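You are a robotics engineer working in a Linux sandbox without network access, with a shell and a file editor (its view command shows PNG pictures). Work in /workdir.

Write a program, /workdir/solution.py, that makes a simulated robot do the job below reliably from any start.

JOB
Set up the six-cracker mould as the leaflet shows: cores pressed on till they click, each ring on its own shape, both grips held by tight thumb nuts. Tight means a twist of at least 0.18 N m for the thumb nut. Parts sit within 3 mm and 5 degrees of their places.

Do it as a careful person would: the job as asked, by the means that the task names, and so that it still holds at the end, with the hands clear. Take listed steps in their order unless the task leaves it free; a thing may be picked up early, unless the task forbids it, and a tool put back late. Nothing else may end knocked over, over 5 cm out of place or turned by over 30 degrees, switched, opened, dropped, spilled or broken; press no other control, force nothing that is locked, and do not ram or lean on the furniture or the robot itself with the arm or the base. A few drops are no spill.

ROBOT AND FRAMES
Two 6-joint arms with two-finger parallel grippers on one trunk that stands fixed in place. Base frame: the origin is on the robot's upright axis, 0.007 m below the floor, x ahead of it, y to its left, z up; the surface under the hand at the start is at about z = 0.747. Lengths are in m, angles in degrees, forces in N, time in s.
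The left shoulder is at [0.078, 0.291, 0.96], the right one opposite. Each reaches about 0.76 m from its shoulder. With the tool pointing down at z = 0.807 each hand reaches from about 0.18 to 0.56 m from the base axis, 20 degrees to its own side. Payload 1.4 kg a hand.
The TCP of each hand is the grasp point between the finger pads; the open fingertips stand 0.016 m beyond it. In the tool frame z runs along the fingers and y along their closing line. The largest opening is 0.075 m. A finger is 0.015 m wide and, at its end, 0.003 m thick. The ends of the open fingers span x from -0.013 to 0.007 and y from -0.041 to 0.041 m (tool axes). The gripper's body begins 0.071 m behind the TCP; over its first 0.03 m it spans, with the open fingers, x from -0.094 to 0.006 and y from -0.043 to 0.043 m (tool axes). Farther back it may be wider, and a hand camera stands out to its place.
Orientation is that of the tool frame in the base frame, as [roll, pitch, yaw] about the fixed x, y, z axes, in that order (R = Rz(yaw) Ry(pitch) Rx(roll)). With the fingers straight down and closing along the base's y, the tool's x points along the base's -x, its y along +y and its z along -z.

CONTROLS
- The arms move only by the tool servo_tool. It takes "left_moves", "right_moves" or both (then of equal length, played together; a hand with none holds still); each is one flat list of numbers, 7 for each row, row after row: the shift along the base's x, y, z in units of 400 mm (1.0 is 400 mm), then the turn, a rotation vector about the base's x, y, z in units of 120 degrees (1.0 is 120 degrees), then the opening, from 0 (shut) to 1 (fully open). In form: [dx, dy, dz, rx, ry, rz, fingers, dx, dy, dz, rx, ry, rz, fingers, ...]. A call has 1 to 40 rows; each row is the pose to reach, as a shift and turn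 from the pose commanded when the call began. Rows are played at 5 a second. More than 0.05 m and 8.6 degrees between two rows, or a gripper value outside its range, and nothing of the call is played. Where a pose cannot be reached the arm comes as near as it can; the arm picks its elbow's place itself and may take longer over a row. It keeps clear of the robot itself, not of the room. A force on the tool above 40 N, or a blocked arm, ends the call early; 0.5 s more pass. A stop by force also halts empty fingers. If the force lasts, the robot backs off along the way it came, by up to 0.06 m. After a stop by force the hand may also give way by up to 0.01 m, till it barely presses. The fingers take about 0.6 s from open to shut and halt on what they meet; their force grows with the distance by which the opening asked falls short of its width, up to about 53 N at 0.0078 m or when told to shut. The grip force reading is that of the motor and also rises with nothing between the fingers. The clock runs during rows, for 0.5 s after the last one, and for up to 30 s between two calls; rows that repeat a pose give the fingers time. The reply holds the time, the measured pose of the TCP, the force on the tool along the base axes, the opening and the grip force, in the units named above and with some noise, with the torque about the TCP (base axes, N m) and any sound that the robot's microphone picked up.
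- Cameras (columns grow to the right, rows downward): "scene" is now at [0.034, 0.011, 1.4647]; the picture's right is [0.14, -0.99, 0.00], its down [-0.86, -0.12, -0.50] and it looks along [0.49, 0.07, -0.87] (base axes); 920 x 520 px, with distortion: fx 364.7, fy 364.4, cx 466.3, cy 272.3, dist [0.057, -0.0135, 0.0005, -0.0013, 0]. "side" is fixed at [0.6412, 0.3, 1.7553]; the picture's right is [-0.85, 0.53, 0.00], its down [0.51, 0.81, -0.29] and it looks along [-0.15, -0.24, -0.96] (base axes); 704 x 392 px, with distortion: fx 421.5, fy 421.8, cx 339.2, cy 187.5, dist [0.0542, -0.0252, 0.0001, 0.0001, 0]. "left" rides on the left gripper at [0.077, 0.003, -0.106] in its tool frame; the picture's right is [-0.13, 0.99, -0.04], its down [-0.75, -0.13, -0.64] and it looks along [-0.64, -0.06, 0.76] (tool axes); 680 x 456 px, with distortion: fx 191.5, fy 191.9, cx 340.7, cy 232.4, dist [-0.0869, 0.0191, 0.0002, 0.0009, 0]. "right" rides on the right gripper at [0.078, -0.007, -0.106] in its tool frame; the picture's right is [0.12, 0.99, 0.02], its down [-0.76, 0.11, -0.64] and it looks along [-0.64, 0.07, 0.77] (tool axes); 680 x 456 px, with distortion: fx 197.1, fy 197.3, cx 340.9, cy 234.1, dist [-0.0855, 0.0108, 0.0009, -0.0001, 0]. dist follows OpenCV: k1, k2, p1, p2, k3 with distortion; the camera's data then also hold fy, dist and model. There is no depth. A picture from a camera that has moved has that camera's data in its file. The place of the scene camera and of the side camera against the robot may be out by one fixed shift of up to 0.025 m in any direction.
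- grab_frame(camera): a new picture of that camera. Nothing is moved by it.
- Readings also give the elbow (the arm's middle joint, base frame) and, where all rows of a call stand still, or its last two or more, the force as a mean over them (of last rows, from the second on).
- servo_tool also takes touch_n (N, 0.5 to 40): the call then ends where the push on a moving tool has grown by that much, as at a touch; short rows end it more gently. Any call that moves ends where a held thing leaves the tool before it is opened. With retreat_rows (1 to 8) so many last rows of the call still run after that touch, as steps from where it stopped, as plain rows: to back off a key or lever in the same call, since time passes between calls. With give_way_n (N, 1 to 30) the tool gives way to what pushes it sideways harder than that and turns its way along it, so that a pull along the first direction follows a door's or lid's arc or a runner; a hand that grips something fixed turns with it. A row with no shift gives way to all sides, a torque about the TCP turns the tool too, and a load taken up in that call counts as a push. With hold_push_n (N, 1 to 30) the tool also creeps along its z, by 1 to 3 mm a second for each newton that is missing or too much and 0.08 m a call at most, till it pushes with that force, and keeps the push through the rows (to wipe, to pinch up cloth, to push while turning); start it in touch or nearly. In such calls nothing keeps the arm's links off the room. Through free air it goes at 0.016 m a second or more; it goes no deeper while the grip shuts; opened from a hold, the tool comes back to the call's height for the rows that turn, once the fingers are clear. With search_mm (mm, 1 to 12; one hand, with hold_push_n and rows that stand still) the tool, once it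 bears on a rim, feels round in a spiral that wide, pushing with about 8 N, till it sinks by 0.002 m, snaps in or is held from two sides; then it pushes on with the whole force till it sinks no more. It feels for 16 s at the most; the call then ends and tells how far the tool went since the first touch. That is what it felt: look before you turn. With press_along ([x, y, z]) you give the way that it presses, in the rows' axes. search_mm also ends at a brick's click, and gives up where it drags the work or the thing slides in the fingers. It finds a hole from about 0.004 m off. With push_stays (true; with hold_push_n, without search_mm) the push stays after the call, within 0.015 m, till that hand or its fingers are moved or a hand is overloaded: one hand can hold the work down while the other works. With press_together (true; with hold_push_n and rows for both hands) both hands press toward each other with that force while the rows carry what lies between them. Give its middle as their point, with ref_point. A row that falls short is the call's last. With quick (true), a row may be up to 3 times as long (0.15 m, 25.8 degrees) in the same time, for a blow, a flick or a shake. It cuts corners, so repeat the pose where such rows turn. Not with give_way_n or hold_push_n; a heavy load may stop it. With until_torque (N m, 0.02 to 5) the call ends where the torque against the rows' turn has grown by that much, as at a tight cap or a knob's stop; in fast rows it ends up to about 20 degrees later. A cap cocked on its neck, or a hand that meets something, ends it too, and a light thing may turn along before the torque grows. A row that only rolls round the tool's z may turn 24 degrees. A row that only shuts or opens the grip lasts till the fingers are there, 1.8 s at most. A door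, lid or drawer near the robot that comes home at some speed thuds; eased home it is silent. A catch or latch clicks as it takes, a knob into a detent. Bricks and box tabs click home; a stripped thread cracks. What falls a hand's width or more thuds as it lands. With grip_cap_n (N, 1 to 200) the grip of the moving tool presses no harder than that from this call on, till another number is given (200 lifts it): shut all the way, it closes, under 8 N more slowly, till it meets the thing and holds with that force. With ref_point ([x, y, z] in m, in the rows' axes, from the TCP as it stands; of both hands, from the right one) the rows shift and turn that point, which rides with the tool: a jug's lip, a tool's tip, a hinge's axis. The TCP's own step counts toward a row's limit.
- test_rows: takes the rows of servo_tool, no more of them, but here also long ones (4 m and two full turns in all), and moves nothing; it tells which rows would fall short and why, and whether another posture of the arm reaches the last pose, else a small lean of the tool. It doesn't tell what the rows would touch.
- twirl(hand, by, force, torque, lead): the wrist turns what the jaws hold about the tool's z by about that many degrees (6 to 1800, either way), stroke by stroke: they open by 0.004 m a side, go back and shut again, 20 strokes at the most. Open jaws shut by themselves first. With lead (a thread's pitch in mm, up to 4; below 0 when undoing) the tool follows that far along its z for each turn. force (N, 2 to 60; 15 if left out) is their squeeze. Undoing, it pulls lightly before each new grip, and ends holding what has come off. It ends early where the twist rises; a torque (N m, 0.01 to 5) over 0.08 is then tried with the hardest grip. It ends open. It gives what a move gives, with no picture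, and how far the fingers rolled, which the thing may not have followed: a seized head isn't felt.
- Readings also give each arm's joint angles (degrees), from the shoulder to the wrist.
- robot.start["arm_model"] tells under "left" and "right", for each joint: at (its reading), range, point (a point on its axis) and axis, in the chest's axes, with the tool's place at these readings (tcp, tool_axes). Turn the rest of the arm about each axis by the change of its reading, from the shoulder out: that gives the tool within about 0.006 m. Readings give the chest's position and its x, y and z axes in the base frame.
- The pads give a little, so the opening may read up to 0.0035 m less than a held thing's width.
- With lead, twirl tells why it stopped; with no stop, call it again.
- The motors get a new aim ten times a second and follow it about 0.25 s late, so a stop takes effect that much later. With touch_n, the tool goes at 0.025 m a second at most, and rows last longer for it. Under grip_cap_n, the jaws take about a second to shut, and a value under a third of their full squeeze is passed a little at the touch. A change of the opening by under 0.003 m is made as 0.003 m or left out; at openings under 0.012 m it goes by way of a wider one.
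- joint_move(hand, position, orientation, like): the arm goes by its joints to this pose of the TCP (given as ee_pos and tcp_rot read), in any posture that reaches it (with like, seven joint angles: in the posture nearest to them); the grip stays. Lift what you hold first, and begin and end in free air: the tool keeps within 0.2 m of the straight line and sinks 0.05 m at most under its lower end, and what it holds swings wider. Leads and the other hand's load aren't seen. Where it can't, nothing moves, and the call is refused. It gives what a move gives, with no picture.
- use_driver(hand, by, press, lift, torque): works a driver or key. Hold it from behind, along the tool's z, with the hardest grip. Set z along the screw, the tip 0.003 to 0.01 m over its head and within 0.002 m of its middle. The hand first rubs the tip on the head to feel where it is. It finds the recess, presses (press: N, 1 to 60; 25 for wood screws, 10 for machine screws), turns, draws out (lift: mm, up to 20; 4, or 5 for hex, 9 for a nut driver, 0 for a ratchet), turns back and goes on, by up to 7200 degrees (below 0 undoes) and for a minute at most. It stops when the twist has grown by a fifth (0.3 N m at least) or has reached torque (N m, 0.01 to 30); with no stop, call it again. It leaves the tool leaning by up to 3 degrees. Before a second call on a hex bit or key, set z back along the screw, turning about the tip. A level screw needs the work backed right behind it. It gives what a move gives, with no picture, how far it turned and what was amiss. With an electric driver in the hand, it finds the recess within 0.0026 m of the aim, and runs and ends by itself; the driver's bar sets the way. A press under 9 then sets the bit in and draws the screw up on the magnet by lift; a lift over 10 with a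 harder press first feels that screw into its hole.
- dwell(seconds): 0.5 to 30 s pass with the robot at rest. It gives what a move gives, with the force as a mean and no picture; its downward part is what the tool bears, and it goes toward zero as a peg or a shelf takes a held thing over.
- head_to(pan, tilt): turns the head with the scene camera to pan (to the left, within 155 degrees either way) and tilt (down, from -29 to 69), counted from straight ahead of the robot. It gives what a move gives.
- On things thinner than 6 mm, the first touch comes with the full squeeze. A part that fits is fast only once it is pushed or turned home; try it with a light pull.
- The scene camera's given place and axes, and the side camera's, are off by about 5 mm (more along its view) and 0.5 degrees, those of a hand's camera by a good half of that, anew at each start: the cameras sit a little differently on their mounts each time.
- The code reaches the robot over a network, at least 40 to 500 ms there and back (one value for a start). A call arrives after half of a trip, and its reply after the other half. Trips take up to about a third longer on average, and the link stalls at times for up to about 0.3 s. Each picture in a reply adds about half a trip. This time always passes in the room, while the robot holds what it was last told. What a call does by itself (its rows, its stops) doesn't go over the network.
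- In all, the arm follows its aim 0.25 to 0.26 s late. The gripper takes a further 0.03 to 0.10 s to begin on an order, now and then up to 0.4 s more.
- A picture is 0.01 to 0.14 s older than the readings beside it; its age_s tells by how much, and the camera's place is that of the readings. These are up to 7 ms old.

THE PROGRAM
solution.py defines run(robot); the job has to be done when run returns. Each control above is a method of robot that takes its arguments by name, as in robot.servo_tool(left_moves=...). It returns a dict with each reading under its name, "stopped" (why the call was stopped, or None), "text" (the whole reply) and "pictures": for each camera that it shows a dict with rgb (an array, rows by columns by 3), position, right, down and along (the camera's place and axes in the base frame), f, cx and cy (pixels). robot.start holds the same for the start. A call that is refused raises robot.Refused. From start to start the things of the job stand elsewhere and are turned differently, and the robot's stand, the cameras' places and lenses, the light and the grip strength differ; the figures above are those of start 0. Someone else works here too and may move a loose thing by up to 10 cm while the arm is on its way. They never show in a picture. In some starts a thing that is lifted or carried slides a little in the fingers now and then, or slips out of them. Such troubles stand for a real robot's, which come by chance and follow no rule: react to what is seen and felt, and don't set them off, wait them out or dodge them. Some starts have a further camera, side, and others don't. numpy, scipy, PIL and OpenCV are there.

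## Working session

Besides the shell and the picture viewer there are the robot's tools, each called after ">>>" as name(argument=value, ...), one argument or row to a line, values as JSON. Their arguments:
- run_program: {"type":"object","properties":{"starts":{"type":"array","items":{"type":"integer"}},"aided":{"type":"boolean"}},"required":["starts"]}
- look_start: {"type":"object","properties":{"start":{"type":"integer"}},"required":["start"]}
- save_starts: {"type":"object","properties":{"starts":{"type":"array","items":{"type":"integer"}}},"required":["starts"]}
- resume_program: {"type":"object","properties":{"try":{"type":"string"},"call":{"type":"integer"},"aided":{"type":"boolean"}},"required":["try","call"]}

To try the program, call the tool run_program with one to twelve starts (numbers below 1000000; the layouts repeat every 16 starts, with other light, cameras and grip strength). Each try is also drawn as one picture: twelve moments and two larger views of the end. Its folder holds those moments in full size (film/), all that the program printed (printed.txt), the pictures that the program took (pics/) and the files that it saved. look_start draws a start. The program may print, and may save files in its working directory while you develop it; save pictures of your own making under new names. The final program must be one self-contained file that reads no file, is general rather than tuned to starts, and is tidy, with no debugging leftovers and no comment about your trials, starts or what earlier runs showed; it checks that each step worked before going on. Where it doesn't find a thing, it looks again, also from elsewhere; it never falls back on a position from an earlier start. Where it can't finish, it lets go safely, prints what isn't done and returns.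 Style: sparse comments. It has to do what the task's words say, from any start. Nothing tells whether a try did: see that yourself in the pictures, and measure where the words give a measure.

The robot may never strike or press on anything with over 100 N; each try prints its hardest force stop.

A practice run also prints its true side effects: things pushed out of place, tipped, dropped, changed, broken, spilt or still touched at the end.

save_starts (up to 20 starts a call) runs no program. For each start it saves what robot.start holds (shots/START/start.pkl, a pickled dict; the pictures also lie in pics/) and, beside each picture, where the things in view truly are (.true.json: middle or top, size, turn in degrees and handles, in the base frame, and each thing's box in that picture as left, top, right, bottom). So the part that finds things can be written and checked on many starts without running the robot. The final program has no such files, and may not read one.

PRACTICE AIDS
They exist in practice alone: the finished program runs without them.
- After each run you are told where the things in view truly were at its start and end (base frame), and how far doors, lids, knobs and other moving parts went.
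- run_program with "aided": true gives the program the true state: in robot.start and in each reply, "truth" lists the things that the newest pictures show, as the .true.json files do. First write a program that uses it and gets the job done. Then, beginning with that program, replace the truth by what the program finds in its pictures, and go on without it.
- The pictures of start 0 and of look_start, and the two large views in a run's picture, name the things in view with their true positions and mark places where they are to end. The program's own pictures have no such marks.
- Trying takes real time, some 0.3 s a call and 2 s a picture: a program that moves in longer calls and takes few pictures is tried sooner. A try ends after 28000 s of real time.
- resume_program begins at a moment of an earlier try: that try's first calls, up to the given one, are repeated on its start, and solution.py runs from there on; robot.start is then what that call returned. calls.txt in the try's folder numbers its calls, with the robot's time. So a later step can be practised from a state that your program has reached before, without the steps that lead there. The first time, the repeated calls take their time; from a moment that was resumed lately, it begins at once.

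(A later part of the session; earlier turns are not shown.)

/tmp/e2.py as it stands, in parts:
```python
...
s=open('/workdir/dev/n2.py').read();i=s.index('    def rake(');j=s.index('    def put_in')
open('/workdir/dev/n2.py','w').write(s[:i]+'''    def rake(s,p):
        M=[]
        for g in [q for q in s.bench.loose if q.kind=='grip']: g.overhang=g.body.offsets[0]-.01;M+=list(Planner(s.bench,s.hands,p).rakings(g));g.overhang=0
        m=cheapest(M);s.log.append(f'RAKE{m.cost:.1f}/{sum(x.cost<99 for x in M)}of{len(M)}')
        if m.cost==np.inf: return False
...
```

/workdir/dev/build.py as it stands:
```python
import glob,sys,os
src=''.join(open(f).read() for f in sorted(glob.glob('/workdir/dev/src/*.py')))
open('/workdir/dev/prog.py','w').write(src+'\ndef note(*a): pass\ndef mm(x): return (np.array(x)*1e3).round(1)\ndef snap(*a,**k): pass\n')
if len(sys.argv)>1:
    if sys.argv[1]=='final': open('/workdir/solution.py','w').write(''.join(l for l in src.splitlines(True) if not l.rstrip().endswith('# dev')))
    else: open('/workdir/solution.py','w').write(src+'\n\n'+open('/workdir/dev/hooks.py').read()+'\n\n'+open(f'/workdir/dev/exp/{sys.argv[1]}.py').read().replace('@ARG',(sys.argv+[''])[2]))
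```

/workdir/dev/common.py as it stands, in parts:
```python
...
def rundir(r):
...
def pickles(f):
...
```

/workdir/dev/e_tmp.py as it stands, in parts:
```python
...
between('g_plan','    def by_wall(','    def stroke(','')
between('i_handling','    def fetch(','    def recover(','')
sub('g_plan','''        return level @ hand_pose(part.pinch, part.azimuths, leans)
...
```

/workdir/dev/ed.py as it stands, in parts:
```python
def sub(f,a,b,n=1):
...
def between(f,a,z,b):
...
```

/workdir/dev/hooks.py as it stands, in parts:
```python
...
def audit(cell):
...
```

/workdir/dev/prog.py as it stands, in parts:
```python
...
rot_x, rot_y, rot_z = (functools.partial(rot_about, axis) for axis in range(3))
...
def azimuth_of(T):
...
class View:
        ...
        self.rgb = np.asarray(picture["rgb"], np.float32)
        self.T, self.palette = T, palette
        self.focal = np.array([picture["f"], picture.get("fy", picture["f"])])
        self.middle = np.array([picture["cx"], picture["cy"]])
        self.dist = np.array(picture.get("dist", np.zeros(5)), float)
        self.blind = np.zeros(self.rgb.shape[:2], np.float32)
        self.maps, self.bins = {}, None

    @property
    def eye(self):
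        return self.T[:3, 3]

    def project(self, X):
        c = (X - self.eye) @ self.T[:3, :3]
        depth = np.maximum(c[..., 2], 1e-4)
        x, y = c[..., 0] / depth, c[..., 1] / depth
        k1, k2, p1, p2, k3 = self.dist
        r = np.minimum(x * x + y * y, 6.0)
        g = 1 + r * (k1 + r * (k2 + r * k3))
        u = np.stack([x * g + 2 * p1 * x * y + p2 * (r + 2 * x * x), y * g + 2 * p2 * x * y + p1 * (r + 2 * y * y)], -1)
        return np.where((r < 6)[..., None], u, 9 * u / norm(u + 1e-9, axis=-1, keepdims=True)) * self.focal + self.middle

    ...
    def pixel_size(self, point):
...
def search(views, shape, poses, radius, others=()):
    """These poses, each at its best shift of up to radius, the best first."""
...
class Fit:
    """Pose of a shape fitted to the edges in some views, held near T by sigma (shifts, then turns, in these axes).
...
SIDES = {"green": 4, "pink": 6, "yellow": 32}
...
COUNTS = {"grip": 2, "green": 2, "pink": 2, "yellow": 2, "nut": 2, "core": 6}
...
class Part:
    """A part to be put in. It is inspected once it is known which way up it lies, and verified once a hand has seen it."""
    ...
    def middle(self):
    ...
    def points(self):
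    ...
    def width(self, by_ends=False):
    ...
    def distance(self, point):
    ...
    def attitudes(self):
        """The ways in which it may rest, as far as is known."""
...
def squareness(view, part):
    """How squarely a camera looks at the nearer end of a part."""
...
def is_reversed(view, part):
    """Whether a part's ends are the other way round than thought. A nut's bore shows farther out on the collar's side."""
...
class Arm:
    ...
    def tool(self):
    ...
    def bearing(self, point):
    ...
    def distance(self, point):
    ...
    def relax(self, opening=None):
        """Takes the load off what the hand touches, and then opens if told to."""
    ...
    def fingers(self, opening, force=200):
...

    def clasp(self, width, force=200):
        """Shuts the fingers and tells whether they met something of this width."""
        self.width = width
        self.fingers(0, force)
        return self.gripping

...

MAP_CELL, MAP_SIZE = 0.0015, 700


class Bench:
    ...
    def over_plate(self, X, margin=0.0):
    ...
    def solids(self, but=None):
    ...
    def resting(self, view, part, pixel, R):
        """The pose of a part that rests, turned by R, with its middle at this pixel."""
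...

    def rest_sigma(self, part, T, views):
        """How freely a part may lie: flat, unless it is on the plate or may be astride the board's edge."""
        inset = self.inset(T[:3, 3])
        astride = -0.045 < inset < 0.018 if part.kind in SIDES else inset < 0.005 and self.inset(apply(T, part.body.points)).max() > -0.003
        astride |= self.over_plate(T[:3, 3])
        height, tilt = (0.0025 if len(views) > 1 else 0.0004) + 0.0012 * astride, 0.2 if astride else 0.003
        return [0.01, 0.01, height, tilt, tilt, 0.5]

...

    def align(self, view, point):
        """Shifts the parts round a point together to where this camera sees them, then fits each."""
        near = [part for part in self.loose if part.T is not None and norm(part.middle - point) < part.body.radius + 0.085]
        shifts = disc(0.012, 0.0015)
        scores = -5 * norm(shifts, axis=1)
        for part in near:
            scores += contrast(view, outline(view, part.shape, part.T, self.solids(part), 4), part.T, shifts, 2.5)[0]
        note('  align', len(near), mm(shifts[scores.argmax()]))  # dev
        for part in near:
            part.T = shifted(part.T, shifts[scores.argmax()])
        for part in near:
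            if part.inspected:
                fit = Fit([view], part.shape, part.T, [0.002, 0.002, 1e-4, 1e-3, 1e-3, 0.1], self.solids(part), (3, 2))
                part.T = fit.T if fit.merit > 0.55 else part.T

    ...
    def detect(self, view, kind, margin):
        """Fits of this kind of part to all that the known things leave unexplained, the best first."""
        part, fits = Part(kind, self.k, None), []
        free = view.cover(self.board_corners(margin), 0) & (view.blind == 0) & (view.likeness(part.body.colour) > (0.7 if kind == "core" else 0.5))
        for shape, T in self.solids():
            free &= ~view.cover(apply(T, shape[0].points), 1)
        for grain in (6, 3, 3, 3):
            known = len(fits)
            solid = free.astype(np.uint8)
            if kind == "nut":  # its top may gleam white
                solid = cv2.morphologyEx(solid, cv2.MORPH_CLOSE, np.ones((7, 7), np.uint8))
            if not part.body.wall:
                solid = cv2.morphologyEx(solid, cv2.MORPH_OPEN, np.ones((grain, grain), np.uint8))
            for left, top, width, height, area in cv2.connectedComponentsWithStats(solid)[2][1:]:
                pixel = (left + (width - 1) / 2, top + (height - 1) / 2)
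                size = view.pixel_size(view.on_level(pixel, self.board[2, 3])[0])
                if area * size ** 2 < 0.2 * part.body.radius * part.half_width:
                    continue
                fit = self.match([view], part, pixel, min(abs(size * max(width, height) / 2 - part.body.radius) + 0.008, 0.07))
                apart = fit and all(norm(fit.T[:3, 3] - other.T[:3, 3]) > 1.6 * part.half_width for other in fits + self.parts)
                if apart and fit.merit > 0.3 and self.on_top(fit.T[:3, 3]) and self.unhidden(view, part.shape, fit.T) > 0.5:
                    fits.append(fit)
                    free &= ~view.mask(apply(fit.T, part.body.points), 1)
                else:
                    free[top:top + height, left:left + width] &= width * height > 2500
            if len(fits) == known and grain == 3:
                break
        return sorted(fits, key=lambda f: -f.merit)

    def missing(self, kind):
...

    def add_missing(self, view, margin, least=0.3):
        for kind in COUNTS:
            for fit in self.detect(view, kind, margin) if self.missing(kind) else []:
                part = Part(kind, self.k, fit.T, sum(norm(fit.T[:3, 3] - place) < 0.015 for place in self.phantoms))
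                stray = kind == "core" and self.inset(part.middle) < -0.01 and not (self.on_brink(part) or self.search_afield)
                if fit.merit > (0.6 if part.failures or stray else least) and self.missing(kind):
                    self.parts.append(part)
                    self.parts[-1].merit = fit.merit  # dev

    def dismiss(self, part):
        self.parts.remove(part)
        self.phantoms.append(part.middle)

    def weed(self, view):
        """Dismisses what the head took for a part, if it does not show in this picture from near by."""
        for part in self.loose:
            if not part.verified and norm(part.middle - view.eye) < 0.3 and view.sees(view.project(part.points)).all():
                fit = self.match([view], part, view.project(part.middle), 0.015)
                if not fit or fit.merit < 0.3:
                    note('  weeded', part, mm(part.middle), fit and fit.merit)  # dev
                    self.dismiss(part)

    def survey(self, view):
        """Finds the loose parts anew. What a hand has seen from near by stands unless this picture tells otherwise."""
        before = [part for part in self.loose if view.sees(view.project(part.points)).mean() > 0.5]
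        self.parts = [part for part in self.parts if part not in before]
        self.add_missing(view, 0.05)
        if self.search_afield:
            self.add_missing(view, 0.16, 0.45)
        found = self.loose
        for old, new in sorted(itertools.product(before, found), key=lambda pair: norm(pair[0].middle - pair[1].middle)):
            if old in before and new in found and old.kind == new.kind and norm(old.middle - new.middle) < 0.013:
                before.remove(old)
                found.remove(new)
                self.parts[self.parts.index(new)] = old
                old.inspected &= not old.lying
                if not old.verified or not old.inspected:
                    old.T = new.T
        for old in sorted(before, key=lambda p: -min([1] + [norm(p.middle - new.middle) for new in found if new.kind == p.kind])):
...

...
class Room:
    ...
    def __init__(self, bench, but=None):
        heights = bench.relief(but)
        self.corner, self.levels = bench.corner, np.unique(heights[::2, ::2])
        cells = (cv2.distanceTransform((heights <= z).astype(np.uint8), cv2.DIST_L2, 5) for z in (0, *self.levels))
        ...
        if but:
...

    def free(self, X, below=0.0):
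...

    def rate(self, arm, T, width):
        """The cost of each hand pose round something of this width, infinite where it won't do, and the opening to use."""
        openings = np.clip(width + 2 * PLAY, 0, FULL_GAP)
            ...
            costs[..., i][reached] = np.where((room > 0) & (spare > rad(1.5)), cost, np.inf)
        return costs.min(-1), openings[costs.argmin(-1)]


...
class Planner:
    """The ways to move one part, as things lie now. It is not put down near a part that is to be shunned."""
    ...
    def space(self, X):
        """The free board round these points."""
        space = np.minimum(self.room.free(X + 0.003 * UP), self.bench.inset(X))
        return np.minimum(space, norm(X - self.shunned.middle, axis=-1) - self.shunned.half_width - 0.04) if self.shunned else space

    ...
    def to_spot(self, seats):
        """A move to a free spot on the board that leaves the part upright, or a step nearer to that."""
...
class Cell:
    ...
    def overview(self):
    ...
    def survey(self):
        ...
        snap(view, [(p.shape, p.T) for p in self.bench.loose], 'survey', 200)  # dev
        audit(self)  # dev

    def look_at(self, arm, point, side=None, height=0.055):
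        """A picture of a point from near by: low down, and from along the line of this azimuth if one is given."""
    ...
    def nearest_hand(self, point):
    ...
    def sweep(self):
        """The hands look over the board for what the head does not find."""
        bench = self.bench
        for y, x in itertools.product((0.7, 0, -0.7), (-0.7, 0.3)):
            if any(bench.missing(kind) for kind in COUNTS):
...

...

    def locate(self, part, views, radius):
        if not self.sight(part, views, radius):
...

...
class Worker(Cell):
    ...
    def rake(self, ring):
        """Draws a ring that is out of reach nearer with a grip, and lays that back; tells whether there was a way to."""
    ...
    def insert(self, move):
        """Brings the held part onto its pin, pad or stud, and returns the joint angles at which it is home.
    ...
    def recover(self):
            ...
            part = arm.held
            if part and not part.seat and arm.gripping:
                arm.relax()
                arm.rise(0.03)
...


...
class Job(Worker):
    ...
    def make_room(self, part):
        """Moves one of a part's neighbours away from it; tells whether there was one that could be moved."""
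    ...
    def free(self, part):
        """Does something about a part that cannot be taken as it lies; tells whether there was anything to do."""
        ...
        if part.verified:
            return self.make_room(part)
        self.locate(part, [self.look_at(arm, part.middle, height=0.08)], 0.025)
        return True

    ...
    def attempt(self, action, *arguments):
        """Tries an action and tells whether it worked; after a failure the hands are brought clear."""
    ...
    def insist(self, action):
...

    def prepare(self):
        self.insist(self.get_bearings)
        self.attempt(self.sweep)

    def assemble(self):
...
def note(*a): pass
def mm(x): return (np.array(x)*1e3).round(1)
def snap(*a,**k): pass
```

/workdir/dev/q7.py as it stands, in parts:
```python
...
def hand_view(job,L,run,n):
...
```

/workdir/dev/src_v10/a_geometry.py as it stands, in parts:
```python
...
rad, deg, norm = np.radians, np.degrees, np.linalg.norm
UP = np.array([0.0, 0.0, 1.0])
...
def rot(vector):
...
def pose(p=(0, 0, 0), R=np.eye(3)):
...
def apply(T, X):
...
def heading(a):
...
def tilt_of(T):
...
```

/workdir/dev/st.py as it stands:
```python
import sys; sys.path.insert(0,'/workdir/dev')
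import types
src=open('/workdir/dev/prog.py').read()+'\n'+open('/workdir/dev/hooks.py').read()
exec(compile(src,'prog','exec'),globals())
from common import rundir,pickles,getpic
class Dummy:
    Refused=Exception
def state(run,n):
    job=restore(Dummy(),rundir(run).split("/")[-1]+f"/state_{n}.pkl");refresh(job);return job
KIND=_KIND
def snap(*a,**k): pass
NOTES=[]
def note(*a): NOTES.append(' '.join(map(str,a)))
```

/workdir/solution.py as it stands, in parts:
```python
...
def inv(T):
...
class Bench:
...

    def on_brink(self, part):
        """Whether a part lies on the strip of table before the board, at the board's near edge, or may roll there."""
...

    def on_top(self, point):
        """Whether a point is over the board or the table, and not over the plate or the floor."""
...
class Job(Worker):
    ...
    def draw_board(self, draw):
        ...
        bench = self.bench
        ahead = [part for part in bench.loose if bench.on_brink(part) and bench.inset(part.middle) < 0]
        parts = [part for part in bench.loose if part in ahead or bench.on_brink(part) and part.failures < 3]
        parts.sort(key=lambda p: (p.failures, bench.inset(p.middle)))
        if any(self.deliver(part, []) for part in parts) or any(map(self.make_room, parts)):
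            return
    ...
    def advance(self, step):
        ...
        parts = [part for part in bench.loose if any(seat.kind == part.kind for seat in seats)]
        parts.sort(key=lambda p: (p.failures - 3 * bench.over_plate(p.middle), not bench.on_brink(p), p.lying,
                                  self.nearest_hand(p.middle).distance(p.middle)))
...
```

```bash
cd /workdir; cat dev/ed.py; python3 - <<'E'
import sys; sys.path.insert(0,'dev')
from ed import *
sub('f_bench','''MAP_CELL, MAP_SIZE = 0.0015, 700
''','''MAP_CELL, MAP_SIZE = 0.0015, 700
FAINT, CLEAR = 0.3, 0.56  # merits of a fit
''')
sub('f_bench','''    @property
    def table(self):''','''    @property
    def complete(self):
        return len(self.parts) == sum(COUNTS.values())

    @property
    def table(self):''')
between('f_bench','    def rest_sigma(','    def align(','''    def may_tilt(self, part, T):
        """A part lies flat unless it is on the plate or astride the board's edge."""
        inset = self.inset(T[:3, 3])
        astride = -0.045 < inset < 0.018 if part.kind in SIDES else inset < 0.005 and self.inset(apply(T, part.body.points)).max() > -0.003
        return astride or self.over_plate(T[:3, 3])

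    def rest_sigma(self, part, T, views):
        tilted = self.may_tilt(part, T)
        height, tilt = (0.0025 if len(views) > 1 else 0.0004) + 0.0012 * tilted, 0.2 if tilted else 0.003
        return [0.01, 0.01, height, tilt, tilt, 0.5]

    def match(self, views, part, pixel, radius):
        """The best fit of a part near this pixel of the first view."""
        others, height_known = self.solids(part), part.verified and (part.inspected or self.over_plate(part.middle))
        poses = [pose(part.middle, R) if height_known else self.resting(views[0], part, pixel, R) for R in part.attitudes()]
        close = views[0].pixel_size(poses[0][:3, 3]) < 0.0015
        if close and part.kind == "nut" and abs(poses[0][2, 2]) > 0.5 and self.may_tilt(part, poses[0]):
            poses += [poses[0] @ pose(R=rot(rad(28) * heading(a))) for a in rad(np.arange(0, 360, 45))]
        found = search(views, part.shape, poses, radius, others)
        fits = []
        for lying in (False, True):
            for score, T in [f for f in found if (abs(f[1][2, 2]) < 0.5) == lying][:1]:
                if score > (0.12 if part.verified else 0.2):
                    fits.append(Fit(views, part.shape, T, self.rest_sigma(part, T, views), others, (4, 3, 2) if close else (2, 2)))
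        return max(fits, key=lambda f: f.merit, default=None)

''')
sub('f_bench','leave unexplained, the best first."""','leave unexplained."""')
sub('f_bench','if apart and fit.merit > 0.3 and','if apart and fit.merit > FAINT and')
sub('f_bench','        return sorted(fits, key=lambda f: -f.merit)\n','        return fits\n')
between('f_bench','    def add_missing(','    def dismiss(','''    def vain_looks(self, fit):
        return sum(norm(fit.T[:3, 3] - place) < 0.015 for place in self.phantoms)

    def add_missing(self, view, margin, least=FAINT, expected=()):
        """Much looks faintly like a core, so at first only a clear or an expected one is believed."""
        for kind in COUNTS:
            fits = self.detect(view, kind, margin) if self.missing(kind) else []
            for fit in sorted(fits, key=lambda f: 0.15 * (self.vain_looks(f) + int(self.inset(f.T[:3, 3]) < 0)) - f.merit):
                part = Part(kind, self.k, fit.T, self.vain_looks(fit))
                likely = kind != "core" or self.search_afield or any(old.kind == kind and old.distance(part.middle) < 0.004 for old in expected)
                if self.missing(kind) and (fit.merit > CLEAR or likely and fit.merit > least + 0.15 * part.failures):
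                    self.parts.append(part)
                    self.parts[-1].merit = fit.merit  # dev

''')
sub('f_bench','if not fit or fit.merit < 0.3:\n                    note','if not fit or fit.merit < FAINT:\n                    note')
sub('f_bench','        self.add_missing(view, 0.05)\n','        self.add_missing(view, 0.05, expected=before)\n')
between('h_cell','        for y, x in itertools.product((0.7','    def locate(','''        for x, y in itertools.product((-0.9, 0.3), (0.7, 0, -0.7)):
            if not bench.complete:
                point = apply(bench.board, [*bench.board_half * (x, y), 0])
                arm = self.nearest_hand(point)
                point += (np.clip(arm.distance(point), 0.24, 0.58) - arm.distance(point)) * heading(arm.bearing(point))
                view = self.look_at(arm, point, height=0.14)
                bench.weed(view)
                bench.add_missing(view, 0.1, CLEAR)
                snap(view, [(p.shape, p.T) for p in bench.loose], 'sweep', 220)  # dev
                note('sweep', self.robot.n, len(bench.parts), bench.parts[-1], mm(bench.parts[-1].middle), round(bench.parts[-1].merit, 2))  # dev
        bench.search_afield |= not bench.complete

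    def sight(self, part, views, radius):
        """Fits a loose part to a hand's pictures of it; tells whether it shows in them. In the shade a core shows but faintly."""
        fit = self.bench.match(views, part, views[0].project(part.middle), radius)
        for view in views: snap(view, [(part.shape, fit.T if fit else part.T)], f'{part.kind} {fit.merit if fit else 0:.2f}')  # dev
        if fit: note('  locate', part.kind, mm(fit.T[:3, 3] - part.middle), 'tilt %.0f merit %.2f' % (deg(tilt_of(fit.T)), fit.merit))  # dev
        expected = fit and part.verified and norm(fit.T[:3, 3] - part.middle) < 0.003
        if not fit or fit.merit < (0.2 if part.kind in SIDES else 0.16 if expected else 0.26):
            return False
        part.T, part.verified = fit.T, True
        return True

''')
sub('h_cell','''        audit(self)  # dev
''','''        if not self.bench.complete and not self.bench.search_afield:
            self.sweep()
            self.bench.survey(self.overview())
        audit(self)  # dev
''')
sub('j_job','''    def prepare(self):
        self.insist(self.get_bearings)
        self.attempt(self.sweep)
''','''    def prepare(self):
        self.insist(self.get_bearings)
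        self.attempt(self.survey)
''')
sub('g_plan','''        """The free board round these points."""
        space = np.minimum(self.room.free(X + 0.003 * UP), self.bench.inset(X))
''','''        """The free board round these points. Where a part was lost from sight, it may still stand."""
        lost = [norm((X - place)[..., :2], axis=-1) - 0.015 for place in self.bench.phantoms]
        space = np.min([self.room.free(X + 0.003 * UP), self.bench.inset(X), *lost], 0)
''')
sub('g_plan','''        self.corner, self.levels = bench.corner, np.unique(heights[::2, ::2])''','''        self.corner, self.levels, self.but = bench.corner, np.unique(heights[::2, ::2]), but''')
sub('g_plan','''        return costs.min(-1), openings[costs.argmin(-1)]
''','''        return np.where(self.pinches_more(T, width), np.inf, costs.min(-1)), openings[costs.argmin(-1)]
''')
sub('g_plan','''    def rate(self, arm, T, width):
        """The cost''','''    def pinches_more(self, T, width):
        """Whether another thing would come between the fingers as they close on the part that is left out."""
        edges = [(x, side * (width / 2 - 0.003), 0.013 - back) for back in np.arange(0, 0.06, 0.006) for x in (0.005, -back) for side in (-1, 1)]
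        return self.but is not None and self.free(apply(T, edges)).min(-1) < 0

    def rate(self, arm, T, width):
        """The cost''')
E
cat dev/exp/full.py; sed -n '/^def apply/,/^def /p' dev/src/a_geometry.py; cat dev/sim.sh
```

```text
def sub(f,a,b,n=1):
    f='/workdir/dev/src/'+f+'.py'; s=open(f).read(); assert a in s,(f,a); assert n!=1 or s.count(a)==1,('many',f,a); open(f,'w').write(s.replace(a,b))
def between(f,a,z,b):
    f='/workdir/dev/src/'+f+'.py'; s=open(f).read(); i=s.index(a); j=s.index(z,i) if z else len(s); open(f,'w').write(s[:i]+b+s[j:])
def run(robot):
    robot = Logged(robot, pics=True); t0 = _time.time(); start = int(_os.getcwd().split('start')[-1]); arg = """@ARG"""
    opt = eval(arg) if arg.startswith('{') else {'state': arg} if arg else {}
    robot.limit = opt.get('limit', 1e9); globals()['MOST_SETBACKS'] = opt.get('troubles', 4)
    try:
        if 'state' in opt:
            st = opt['state']; job = restore(robot, st[start] if isinstance(st, dict) else st); refresh(job); exec(opt.get('do', ''), dict(globals(), job=job, B=job.bench, only=lambda i: (job.work(lambda: all(s.finished for s in job.bench.steps[i]), job.advance, job.bench.steps[i]), 1 / 0)))
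        else: job = Job(robot); job.prepare()
        if start in opt.get('flip', ()):
            real = is_reversed; globals()['is_reversed'] = lambda v, p: real(v, p) != (p.kind == 'nut')
            nut = min((p for p in job.bench.loose if p.kind == 'nut'), key=lambda p: p.middle[1] * (-1) ** start)
            for _ in range(4):
                if not job.attempt(job.inspect, nut) or nut.upright or not job.attempt(job.deliver, nut, []): break
            globals()['is_reversed'] = real; nut.inspected = False; note('FLIPPED', robot.n)
        job.skip = opt.get(start, 0)
        job.assemble()
    except Exception: note(_tb.format_exc()); print(_tb.format_exc()[-200:])
    note('END calls', robot.n, 't', robot.last.get('t'), 'real %.0f cpu %.0f' % (_time.time() - t0, _time.process_time()), 'not done:', [str(s) for s in job.bench.seats if not s.done])
def apply(T, X):
    return np.asarray(X, float) @ np.swapaxes(T[..., :3, :3], -1, -2) + (T[:3, 3] if T.ndim == 2 else T[..., None, :3, 3])


def shifted(T, d):
# sim.sh "benches" "seeds"
export OMP_NUM_THREADS=1; cd /workdir; A=(); B=(); i=0
for s in $2; do for b in $1; do if ((i++%2)); then A+=($b:$s); else B+=($b:$s); fi; done; done
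python3 dev/n2.py ${A[@]} > /tmp/a.txt 2>&1 & python3 dev/n2.py ${B[@]} > /tmp/b.txt 2>&1; wait; cat /tmp/a.txt /tmp/b.txt | sort -n > /tmp/sim.txt
```

```bash
cd /workdir; python3 dev/build.py full "{}" >/dev/null; cat > dev/u6.py <<'E'
from q7 import *
def load(run): return {n:(name,k,r) for n,name,k,r in pickles(rundir(run)+'/log.pkl')}
run='41_116';job=state(run,320);B=job.bench;L=load(run)
p=min(B.loose,key=lambda p:norm(p.middle[:2]-[.339,.065]))
vs=[hand_view(job,L,run,n)[1] for n in (322,324)];job.locate(p,vs,.008)
if is_reversed(max(vs,key=lambda v:squareness(v,p)),p): p.T=p.T@pose(R=rot_x(np.pi))
m=Planner(B,job.hands,p).to_spot([s for s in B.steps[0] if not s.part]);print(m.cost,m.arm.name,deg(m.lean),deg(azimuth_of(m.pick)))
run='41_120';L=load(run);job=state(run,[int(l.split()[1]) for l in open(rundir(run)+'/notes.txt') if l.startswith('STATE') and int(l.split()[1])<99][-1]);B=job.bench
p=min(B.loose,key=lambda p:norm(p.middle[:2]-[.428,.056]));print(p,[ (t['centre'],t['tilt']) for t in L[99][2]['truth'] if 'nut' in t['name']])
vs=[hand_view(job,L,run,n)[1] for n in (97,99)];B.align(vs[0],p.middle);job.locate(p,vs,.008);print(is_reversed(max(vs,key=lambda v:squareness(v,p)),p),p.T[:3,2],p.middle)
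print(*NOTES[-3:],sep='\n')
E
python3 dev/u6.py; bash dev/sim.sh "164 165 134 167 168 137 106 171 173 174 143 112 177 178 179" "1"; cut -c1-170 /tmp/sim.txt
```

```text
106:1 ok 6s  ce5 c2 slide-110 c2 t15/154 t30/140 slide97
112:1 ok 8s  c2 c2 n2 ce5 c4 c2 slide-115 c3 t15/154 t40/126 slide102
134:1 ok 7s  c5 c3 c7! c3 c4 c4 t15/154 t15/154
137:1 ok 8s  n2 c4 c3 c3 c3 slide-135 c2 c2 c2 c2 t15/154 t35/126 slide121
143:1 ok 7s  c2 ce5 c2 slide-125 c4 p2 g2 t15/154 t40/126 slide111
164:1 ok 8s  c4 c4 c3 c5 c3 y3 t20/154 t15/154
165:1 ok 8s  c3 c2 c2 slide-125 c6 c2 t15/154 t25/126 slide111
167:1 ok 9s  ce6 c4 c5 slide-55 c2 c2 c3 t15/154 t35/140 slide46
168:1 ok 8s  c2 ce5 c2 c3 c2 c2 t25/154 t15/154
171:1 ok 12s  c3 ce5 ce5 c2 slide-75 c4 c3 c2 gr2 g3 t15/154 t25/140 slide65
173:1 ok 5s  ce5 slide-100 c2 t15/154 t15/154 slide88
174:1 ok 11s  c2 n2 c3 c5 c5 c2 slide-115 c2 c2 c2 t15/154 t30/126 slide102
177:1 ok 10s  ce6 ce7 ce6 ce6 c5 RAKE-6.6/239of360 0.708>0.660@45>30 slide-60 c3 c2 c3 c2 c2 t15/154 t15/154 slide51
178:1 ok 11s  ce5 ce5 c2 c2 c3 RAKE-3.4/26of540 0.769>0.732@50>43 RAKE-6.5/324of540 0.695>0.647@45>30 slide-135 c5 c2 t15/154 t35/126 slide121
179:1 ok 9s  c3 c4! c2 slide-135 c3 c3 t15/154 t20/140 slide121Traceback (most recent call last):
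  File "/workdir/dev/u6.py", line 7, in <module>
    m=Planner(B,job.hands,p).to_spot([s for s in B.steps[0] if not s.part]);print(m.cost,m.arm.name,deg(m.lean),deg(azimuth_of(m.pick)))
                                                                                         ^^^^^^^^^^
AttributeError: 'NoneType' object has no attribute 'name'
```

```bash
cd /workdir; sed -i 's/print(m.cost,m.arm.name,deg(m.lean),deg(azimuth_of(m.pick)))/print(m.cost,[(q.kind,mm(q.middle).tolist(),q.lying,Planner(B,job.hands,q).to_seat([s for s in B.steps[0] if not s.part]).cost) for q in B.loose if q.kind=="core"])/' dev/u6.py; python3 dev/u6.py
```

```text
inf [('core', [339.4, 65.0, 767.1], np.True_, np.float64(inf)), ('core', [334.7, 46.2, 768.1], np.True_, np.float64(inf))]
nut [([0.427, 0.056, 0.754], 42), ([0.44, -0.378, 0.761], 0)]
False [-0.279  -0.2755  0.9199] [0.4285 0.0541 0.7516]
  align 4 [0.  1.5 0. ]
  locate nut [ 6.2 -1.  -6.4] tilt 23 merit 0.43
  hole nut tilt 23 cos 0.67 measure 0.46
```

```bash
cd /workdir; python3 - <<'E'
import sys; sys.path.insert(0,'dev')
from ed import *
sub('f_bench','''[poses[0] @ pose(R=rot(rad(28) * heading(a))) for a in rad(np.arange(0, 360, 45))]''','''[poses[0] @ pose(R=rot(tilt * heading(a))) for tilt in rad([20, 40]) for a in rad(np.arange(0, 360, 30))]''')
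E
python3 dev/build.py full "{}" >/dev/null; cat > dev/u7.py <<'E'
# nuts astride: replay inspections
from q7 import *
import glob,re
import st
for d in sorted(glob.glob('runs/04[01]_*')+glob.glob('runs/038_*')):
    run=d[6:8]+'_'+d.split('start')[1];L={n:(name,k,r) for n,name,k,r in pickles(d+'/log.pkl')}
    F=[int(f.split('_')[-2]) for f in sorted(glob.glob(d+'/snaps/*_nut.jpg'))];S=[int(l.split()[1]) for l in open(d+'/notes.txt') if l.startswith('STATE')]
    for n in sorted(set(F)):
        G=[k for k in L if L[k][0]=='grab_frame' and k<=n]
        if F.count(n)!=2 or n-G[-2]!=2 or not [s for s in S if s<n] or L[n-1][2].get(L[n][1]['camera']+'_finger_gap',0)<.07: continue
        job=state(run,[s for s in S if s<n][-1]);B=job.bench;vs=[hand_view(job,L,run,k)[1] for k in G[-2:]]
        c=[p for p in B.loose if p.kind=='nut']
        if not c: continue
        p=min(c,key=lambda p:norm(p.middle-vs[1].tool[:3,3]));t=min([t for t in L[n][2]['truth'] if 'nut' in t['name']],key=lambda t:norm(p.middle-t['centre']))
        if B.inset(p.middle)>.02 and not B.over_plate(p.middle): continue
        p.inspected=False;B.align(vs[0],p.middle);ok=job.sight(p,vs,.008);print(run,n,'true',t['tilt'],ok,NOTES[-1][-20:],'inset',mm(B.inset(p.middle)),is_reversed(max(vs,key=lambda v:squareness(v,p)),p),NOTES[-1][-5:])
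E
python3 dev/u7.py
```

```text
38_80 180 true 0 True ] tilt 90 merit 0.34 inset -21.7 True  0.46
38_85 229 true 0 False n 4 [-1.5  1.5  0. ] inset 9.3 False  0.44
38_86 226 true 0 True  ] tilt 0 merit 0.87 inset 11.4 False  0.64
38_89 343 true 47 True ] tilt 91 merit 0.64 inset 133.7 False  0.92
38_89 362 true 90 False lign 1 [-9. -9.  0.] inset 138.9 False  0.53
40_101 63 true 0 True  ] tilt 6 merit 0.74 inset 1.1 False  0.56
40_106 64 true 0 True 9] tilt 7 merit 0.75 inset 0.4 False  0.52
40_111 108 true 0 True 3] tilt 0 merit 0.70 inset 16.9 False  0.68
40_96 583 true 0 True ] tilt 90 merit 0.45 inset -20.3 True  0.46
40_96 606 true 0 True 6] tilt 0 merit 0.66 inset 18.2 False  0.58
40_96 725 true 0 True ] tilt 90 merit 0.46 inset -21.3 True  0.46
40_98 807 true 0 False  [  1.5 -10.5   0. ] inset -58.8 True  1.43
41_114 691 true 0 False n 1 [ 0.  -1.5  0. ] inset -48.7 True  1.49
41_118 502 true 0 True 1] tilt 0 merit 0.76 inset 10.9 False  0.64
41_120 99 true 42 True ] tilt 43 merit 0.43 inset -12.0 False  0.64
41_120 137 true 0 True 8] tilt 0 merit 0.63 inset -18.8 False  0.64
41_122 64 true 0 True 5] tilt 4 merit 0.66 inset 2.1 False  0.58
41_123 719 true 0 True 2] tilt 0 merit 0.91 inset 13.0 False  0.65
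41_124 110 true 0 True 2] tilt 6 merit 0.84 inset 3.4 False  0.59
41_126 563 true 0 True 6] tilt 0 merit 0.75 inset 10.4 False  0.67
```

```bash
cd /workdir; awk '/^STATE 57[0-9]/,/^STATE 6[0-9][0-9]/' runs/040_start96/notes.txt | cut -c1-150 | head -24; echo; awk '/^STATE 72[0-9]/,/peck/' runs/040_start96/notes.txt | cut -c1-150 | head -20; python3 dev/ms.py 7 40_96:580-596 40_96:722-730
```

```text
STATE 579 6 6 2 0
  align 1 [-3.  0.  0.]
  locate nut [ 6.5  1.7 -3.5] tilt 90 merit 0.43
  locate nut [-2.4 -1.2  2.4] tilt 90 merit 0.36
  hole nut tilt 90 cos 0.81 measure 0.46
MOVE 585 nut [323.1 270.8 761.7] tilt 90 cost 5.2 ('left', 0, -11, 'None', [402.8, 245.1, 779.5], -45, 0)
  align 1 [ 1.5 -3.   0. ]
  locate nut [-4.   5.7  0. ] tilt 90 merit 0.35
  locate nut [ 1.9 -4.3 -3.4] tilt 90 merit 0.35
  landed [0.9 1.6 6.2] opening 34.4
  locate nut [-1.9 -0.4  2.1] tilt 90 merit 0.34
  landed [ 1.6 -0.3 -2. ] opening 34.4
TROUBLE 594 the fingers did not close on a nut ['advance', '<genexpr>', 'deliver', 'take']
plate [-0.1  0.1  0.   0.  -0.   0.6] 0.82
STATE 602 6 6 2 0

STATE 721 6 6 2 1
  align 1 [-1.5  0.   0. ]
  locate nut [ 5.8  2.9 -6.2] tilt 0 merit 0.44
  hole nut tilt 0 cos 0.75 measure 0.58
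MOVE 725 nut [323.8 269.5 756.7] tilt 0 cost 0.7 ('left', 15, -15, 'left nut', [563.0, 166.3, 816.3], -57, 15)
  align 1 [0. 0. 0.]
  locate nut [ 0.1 -0.1 -0. ] tilt 0 merit 0.41
  felt 0.6 [0.3, -0.8, 0.8]
  locate nut [-1.1  0.9 -0.1] tilt 0 merit 0.40
  landed [ 3.5  0.4 -2.1] opening 45.0
  held [ 1.6  0.  -0.2] [-0.   1.4 -0. ] merit 0.65 gap -1.3
  DESYNC 735 [ 0.7 -1.1  3.2 -1.4  0.4 -1.1]
  held [ 0.2 -0.  -0.2] [ 0.   1.2 -0. ] merit 0.44 gap -1.3
  plate seen [ 0.3 -0.3  1.  -2.  -0.9 -1. ]
  held [ 0.2  0.  -0.1] [ 0.   1.5 -0. ] merit 0.37 gap -1.3
  peck 741 nut [0.6 2.  6.6] aimed [0. 4. 0.] drift [0. 0.] moved [ 0.5 -1.4] motor [ 1.1 -3.3  4.9]
```

View /workdir/dev/t.png

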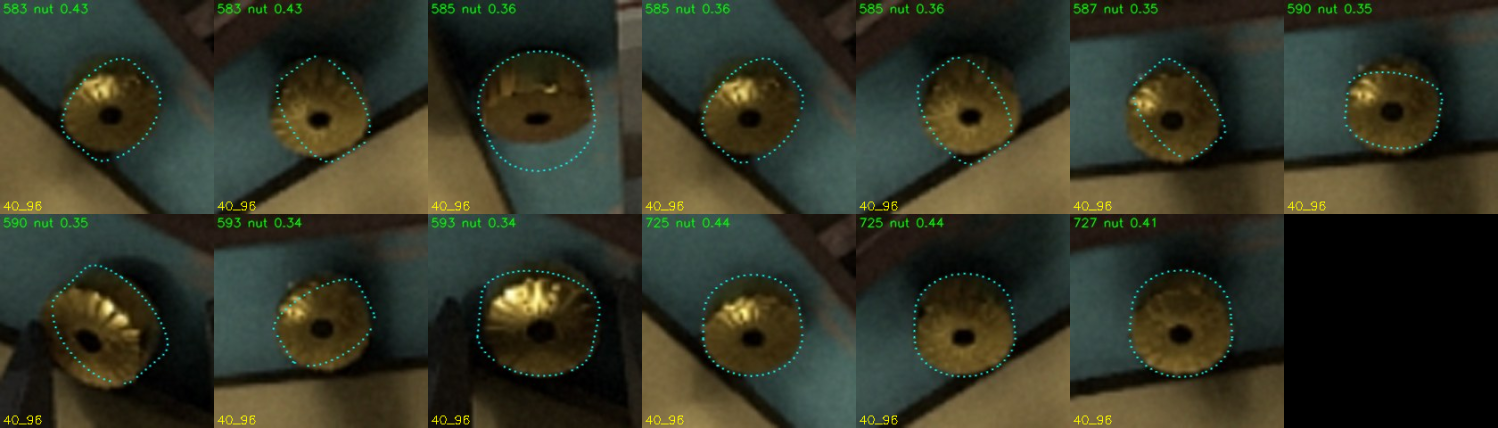

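```bash
cd /workdir; python3 - <<'E'
import sys; sys.path.insert(0,'dev')
from ed import *
sub('f_bench','''        """The best fit of a part near this pixel of the first view."""''','''        """The best fit of a part near this pixel of the first view. A nut seldom rests on its rim."""''')
sub('f_bench','''        return max(fits, key=lambda f: f.merit, default=None)
''','''        return max(fits, key=lambda f: f.merit - 0.15 * (part.kind == "nut" and abs(f.T[2, 2]) < 0.5), default=None)
''')
sub('i_handling','''            if part and not part.seat and arm.gripping:
                arm.relax()''','''            if part and not part.seat and arm.clasp():
                arm.relax()''')
sub('d_arm','''    def clasp(self, width, force=200):
        """Shuts the fingers and tells whether they met something of this width."""
        self.width = width
        self.fingers(0, force)
''','''    def clasp(self, width=None, force=200):
        """Shuts the fingers and tells whether they met something, of this width if one is given."""
        self.fingers(0, force)
        self.width = width or max(self.gap, 0.008)
''')
sub('j_job','''            return self.make_room(part)
        self.locate''','''            return self.make_room(part) or part.kind in SIDES and self.rake(part)
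        self.locate''')
E
python3 dev/build.py full "{}" >/dev/null; python3 dev/u7.py | grep -E "40_96|38_8"; time bash dev/sim.sh "164 165 134 167 168 137 106 171 173 174 143 112 177 178 179" "3 4 5 6"; grep -vc " ok " /tmp/sim.txt; grep -v " ok " /tmp/sim.txt | cut -c1-260; grep -E "^(134:3|168:4)" /tmp/sim.txt
```

```text
38_80 180 true 0 True 6] tilt 0 merit 0.34 inset -23.3 False  0.46
38_85 229 true 0 False n 4 [-1.5  1.5  0. ] inset 9.3 False  0.44
38_86 226 true 0 True  ] tilt 0 merit 0.87 inset 11.4 False  0.64
38_89 343 true 47 True ] tilt 91 merit 0.64 inset 133.7 False  0.92
38_89 362 true 90 False lign 1 [-9. -9.  0.] inset 138.9 False  0.53
40_96 583 true 0 True 1] tilt 0 merit 0.41 inset -21.2 False  0.52
40_96 606 true 0 True 6] tilt 0 merit 0.66 inset 18.2 False  0.58
40_96 725 true 0 True 9] tilt 0 merit 0.43 inset -21.7 False  0.52
0
134:3 ok 10s  ce7 c3 c4 ce6 c2 c4 c2 RAKE-4.7/212of315 0.625>0.609@40>25 RAKE-4.7/190of315 0.609>0.592@40>25 t15/154 t15/154
168:4 ok 10s  ce6 c3 c3 c2 ce5 c2 RAKE-4.7/280of675 0.607>0.591@35>20 G4! t25/154 t15/154
real	4m16.552s
user	8m8.430s
sys	0m5.167s
```

```bash
cd /workdir; cat dev/cb.sh; bash dev/cb.sh 2>&1 | tail -22 | cut -c1-200; cat dev/build.py
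```

```text
#!/bin/bash
cd /workdir; python3 dev/build.py >/dev/null; (python3 dev/c1.py bench 0 > /tmp/a0 2>&1 & python3 dev/c1.py bench 1 > /tmp/a1 2>&1; wait); cat /tmp/a0 /tmp/a1 | sort > /tmp/cb.txt
python3 - <<'E'
import numpy as np,re
L=open('/tmp/cb.txt').read().strip().split('\n')
print('; '.join(l.split('|')[0] for l in L if 'missed  extra  ' not in l))
A=np.array([[float(x) for x in re.findall(r'-?\d\.\d\d|nan',l)] for l in L if '|' in l]);np.set_printoptions(precision=2,suppress=True)
print('mean',np.nanmean(A,0));print('p10 ',np.nanpercentile(A,10,axis=0))
E
34_64 missed core extra  ; 34_66 missed green,nut extra nut ; 34_72 missed core extra  ; 34_78 missed core extra  ; 37_82 missed green,nut extra nut ; 37_88 missed core,core extra  ; 37_92 missed core
mean [0.96 0.84 0.93 0.74 0.64 0.85 0.75 0.7  0.8 ]
p10  [0.93 0.76 0.9  0.56 0.46 0.74 0.67 0.51 0.67]
import glob,sys,os
src=''.join(open(f).read() for f in sorted(glob.glob('/workdir/dev/src/*.py')))
open('/workdir/dev/prog.py','w').write(src+'\ndef note(*a): pass\ndef mm(x): return (np.array(x)*1e3).round(1)\ndef snap(*a,**k): pass\n')
if len(sys.argv)>1:
    if sys.argv[1]=='final': open('/workdir/solution.py','w').write(''.join(l for l in src.splitlines(True) if not l.rstrip().endswith('# dev')))
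    else: open('/workdir/solution.py','w').write(src+'\n\n'+open('/workdir/dev/hooks.py').read()+'\n\n'+open(f'/workdir/dev/exp/{sys.argv[1]}.py').read().replace('@ARG',(sys.argv+[''])[2]))
```

```bash
cd /workdir; python3 - <<'E'
import sys; sys.path.insert(0,'dev')
from ed import *
between('f_bench','    def vain_looks(','    def dismiss(','''    def vain_looks(self, point):
        return sum(norm(point - place) < 0.015 for place in self.phantoms)

    def doubts(self, point):
        """What speaks against a part being here: a hand has not found it, or it would be off the board, and far from the robot at that."""
        return self.vain_looks(point) + int(self.inset(point) < 0) + 2 * int(self.inset(point) < -0.01 and not self.on_brink(point))

    def add_missing(self, view, margin, least=FAINT, expected=()):
        """Much looks faintly like a core, so at first only a clear or an expected one is believed."""
        for kind in COUNTS:
            fits = self.detect(view, kind, margin) if self.missing(kind) else []
            for fit in sorted(fits, key=lambda f: 0.1 * self.doubts(f.T[:3, 3]) * (f.merit < CLEAR) - f.merit):
                part = Part(kind, self.k, fit.T, self.vain_looks(fit.T[:3, 3]))
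                likely = kind != "core" or self.search_afield or any(old.kind == kind and old.distance(part.middle) < 0.004 for old in expected)
                if self.missing(kind) and (fit.merit > CLEAR or likely and fit.merit > least + 0.15 * part.failures):
                    self.parts.append(part)
                    self.parts[-1].merit = fit.merit  # dev

''')
between('f_bench','    def on_brink(','    def on_top(','''    def on_brink(self, point, may_roll=False):
        """Whether a thing here lies on the strip of table before the board, at the board's near edge, or may roll there."""
        return apply(inv(self.board), point)[0] + self.board_half[0] < (0.045 if may_roll else 0.008)

''')
sub('j_job','''        ahead = [part for part in bench.loose if bench.on_brink(part) and bench.inset(part.middle) < 0]
        parts = [part for part in bench.loose if part in ahead or bench.on_brink(part) and part.failures < 3]
        parts.sort(key=lambda p: (p.failures, bench.inset(p.middle)))
''','''        parts = [part for part in bench.loose if bench.on_brink(part.middle, part.lying)]
        ahead = [part for part in parts if bench.inset(part.middle) < 0]
        parts = sorted((part for part in parts if part in ahead or part.failures < 3), key=lambda p: (p.failures, bench.inset(p.middle)))
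''')
sub('j_job','not bench.on_brink(p), p.lying','not bench.on_brink(p.middle, p.lying), p.lying')
E
grep -n "on_brink" dev/src/*.py dev/n2.py | cut -c1-90; python3 dev/build.py final; python3 -c "
import runpy;g=runpy.run_path('solution.py');print('ok',len(open('solution.py').readlines()))"; grep -nE "note\(|snap\(|mm\(|audit|save\(|\.skip|\.merit =" solution.py | head; bash dev/sim.sh "164 165 168 178" "1"; cut -c1-100 /tmp/sim.txt; cp -r dev/src dev/src_v11; python3 dev/build.py full "{'limit':7000,'troubles':8}"; rm -rf runs/03[0-7]_*/pics runs/04[01]_*/pics; df -h . | tail -1
```

```text
dev/src/f_bench.py:60:    def on_brink(self, point, may_roll=False):
dev/src/f_bench.py:263:        return self.vain_looks(point) + int(self.inset(point) < 0) 
dev/src/j_job.py:59:        parts = [part for part in bench.loose if bench.on_brink(part.m
dev/src/j_job.py:89:        parts.sort(key=lambda p: (p.failures - 3 * bench.over_plate(p.
dev/n2.py:70:        s.log+=['BRINK-'+p.kind for p in B.loose if B.on_brink(p)]
ok 2275
491:        self.merit = min((scores.mean() + self.share / max(seen.mean(), 0.5)) / 2, 0.15 + scores[seen > 0.4].min(initial=1))
                                                                            ~~^^^^^^^^^^^^^^^^^^^^^^
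                                                ~~~~~~~~~~^^^
    s.assemble()
    s.log+=['BRINK-'+p.kind for p in B.loose if B.on_brink(p)]
    st.MOST_SETBACKS=3;v=[int(a[1:]) for a in sys.argv[1:] if a[0]=='v'];S=[go(*map(int,a.split(':')
    ~~~~~~~~~~^^
  File "/workdir/dev/n2.py", line 70, in slide_board
  File "/workdir/dev/n2.py", line 82, in go
  File "/workdir/dev/n2.py", line 89, in <module>
  File "prog", line 1089, in on_brink
  File "prog", line 2216, in draw_board
  File "prog", line 2249, in attempt
  File "prog", line 2274, in work
  File "prog", line 2296, in assemble
  File "prog", line 54, in apply
Traceback (most recent call last):
TypeError: float() argument must be a string or a real number, not 'Part'
164:1 ok 8s  c4 c4 c3 c5 c3 y3 t20/154 t15/154
168:1 ok 8s  c2 ce5 c2 c3 c2 c2 t25/154 t15/154
/dev/vda        252G   24G   58G  29% /
```

```bash
cd /workdir; sed -i 's/B.on_brink(p)\]/B.on_brink(p.middle,p.lying)]/' dev/n2.py; bash dev/sim.sh "165 178" "1"; cut -c1-100 /tmp/sim.txt; tail -3 solution.py | cut -c1-80
```

```text
165:1 ok 7s  c3 c2 c2 slide-125 c6 c2 t15/154 t25/126 slide111
178:1 ok 10s  ce5 ce5 c2 c2 c3 RAKE-3.4/26of540 0.769>0.732@50>43 RAKE-6.5/324of540 0.695>0.647@45>3
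        job.assemble()
    except Exception: note(_tb.format_exc()); print(_tb.format_exc()[-200:])
    note('END calls', robot.n, 't', robot.last.get('t'), 'real %.0f cpu %.0f' % 
```

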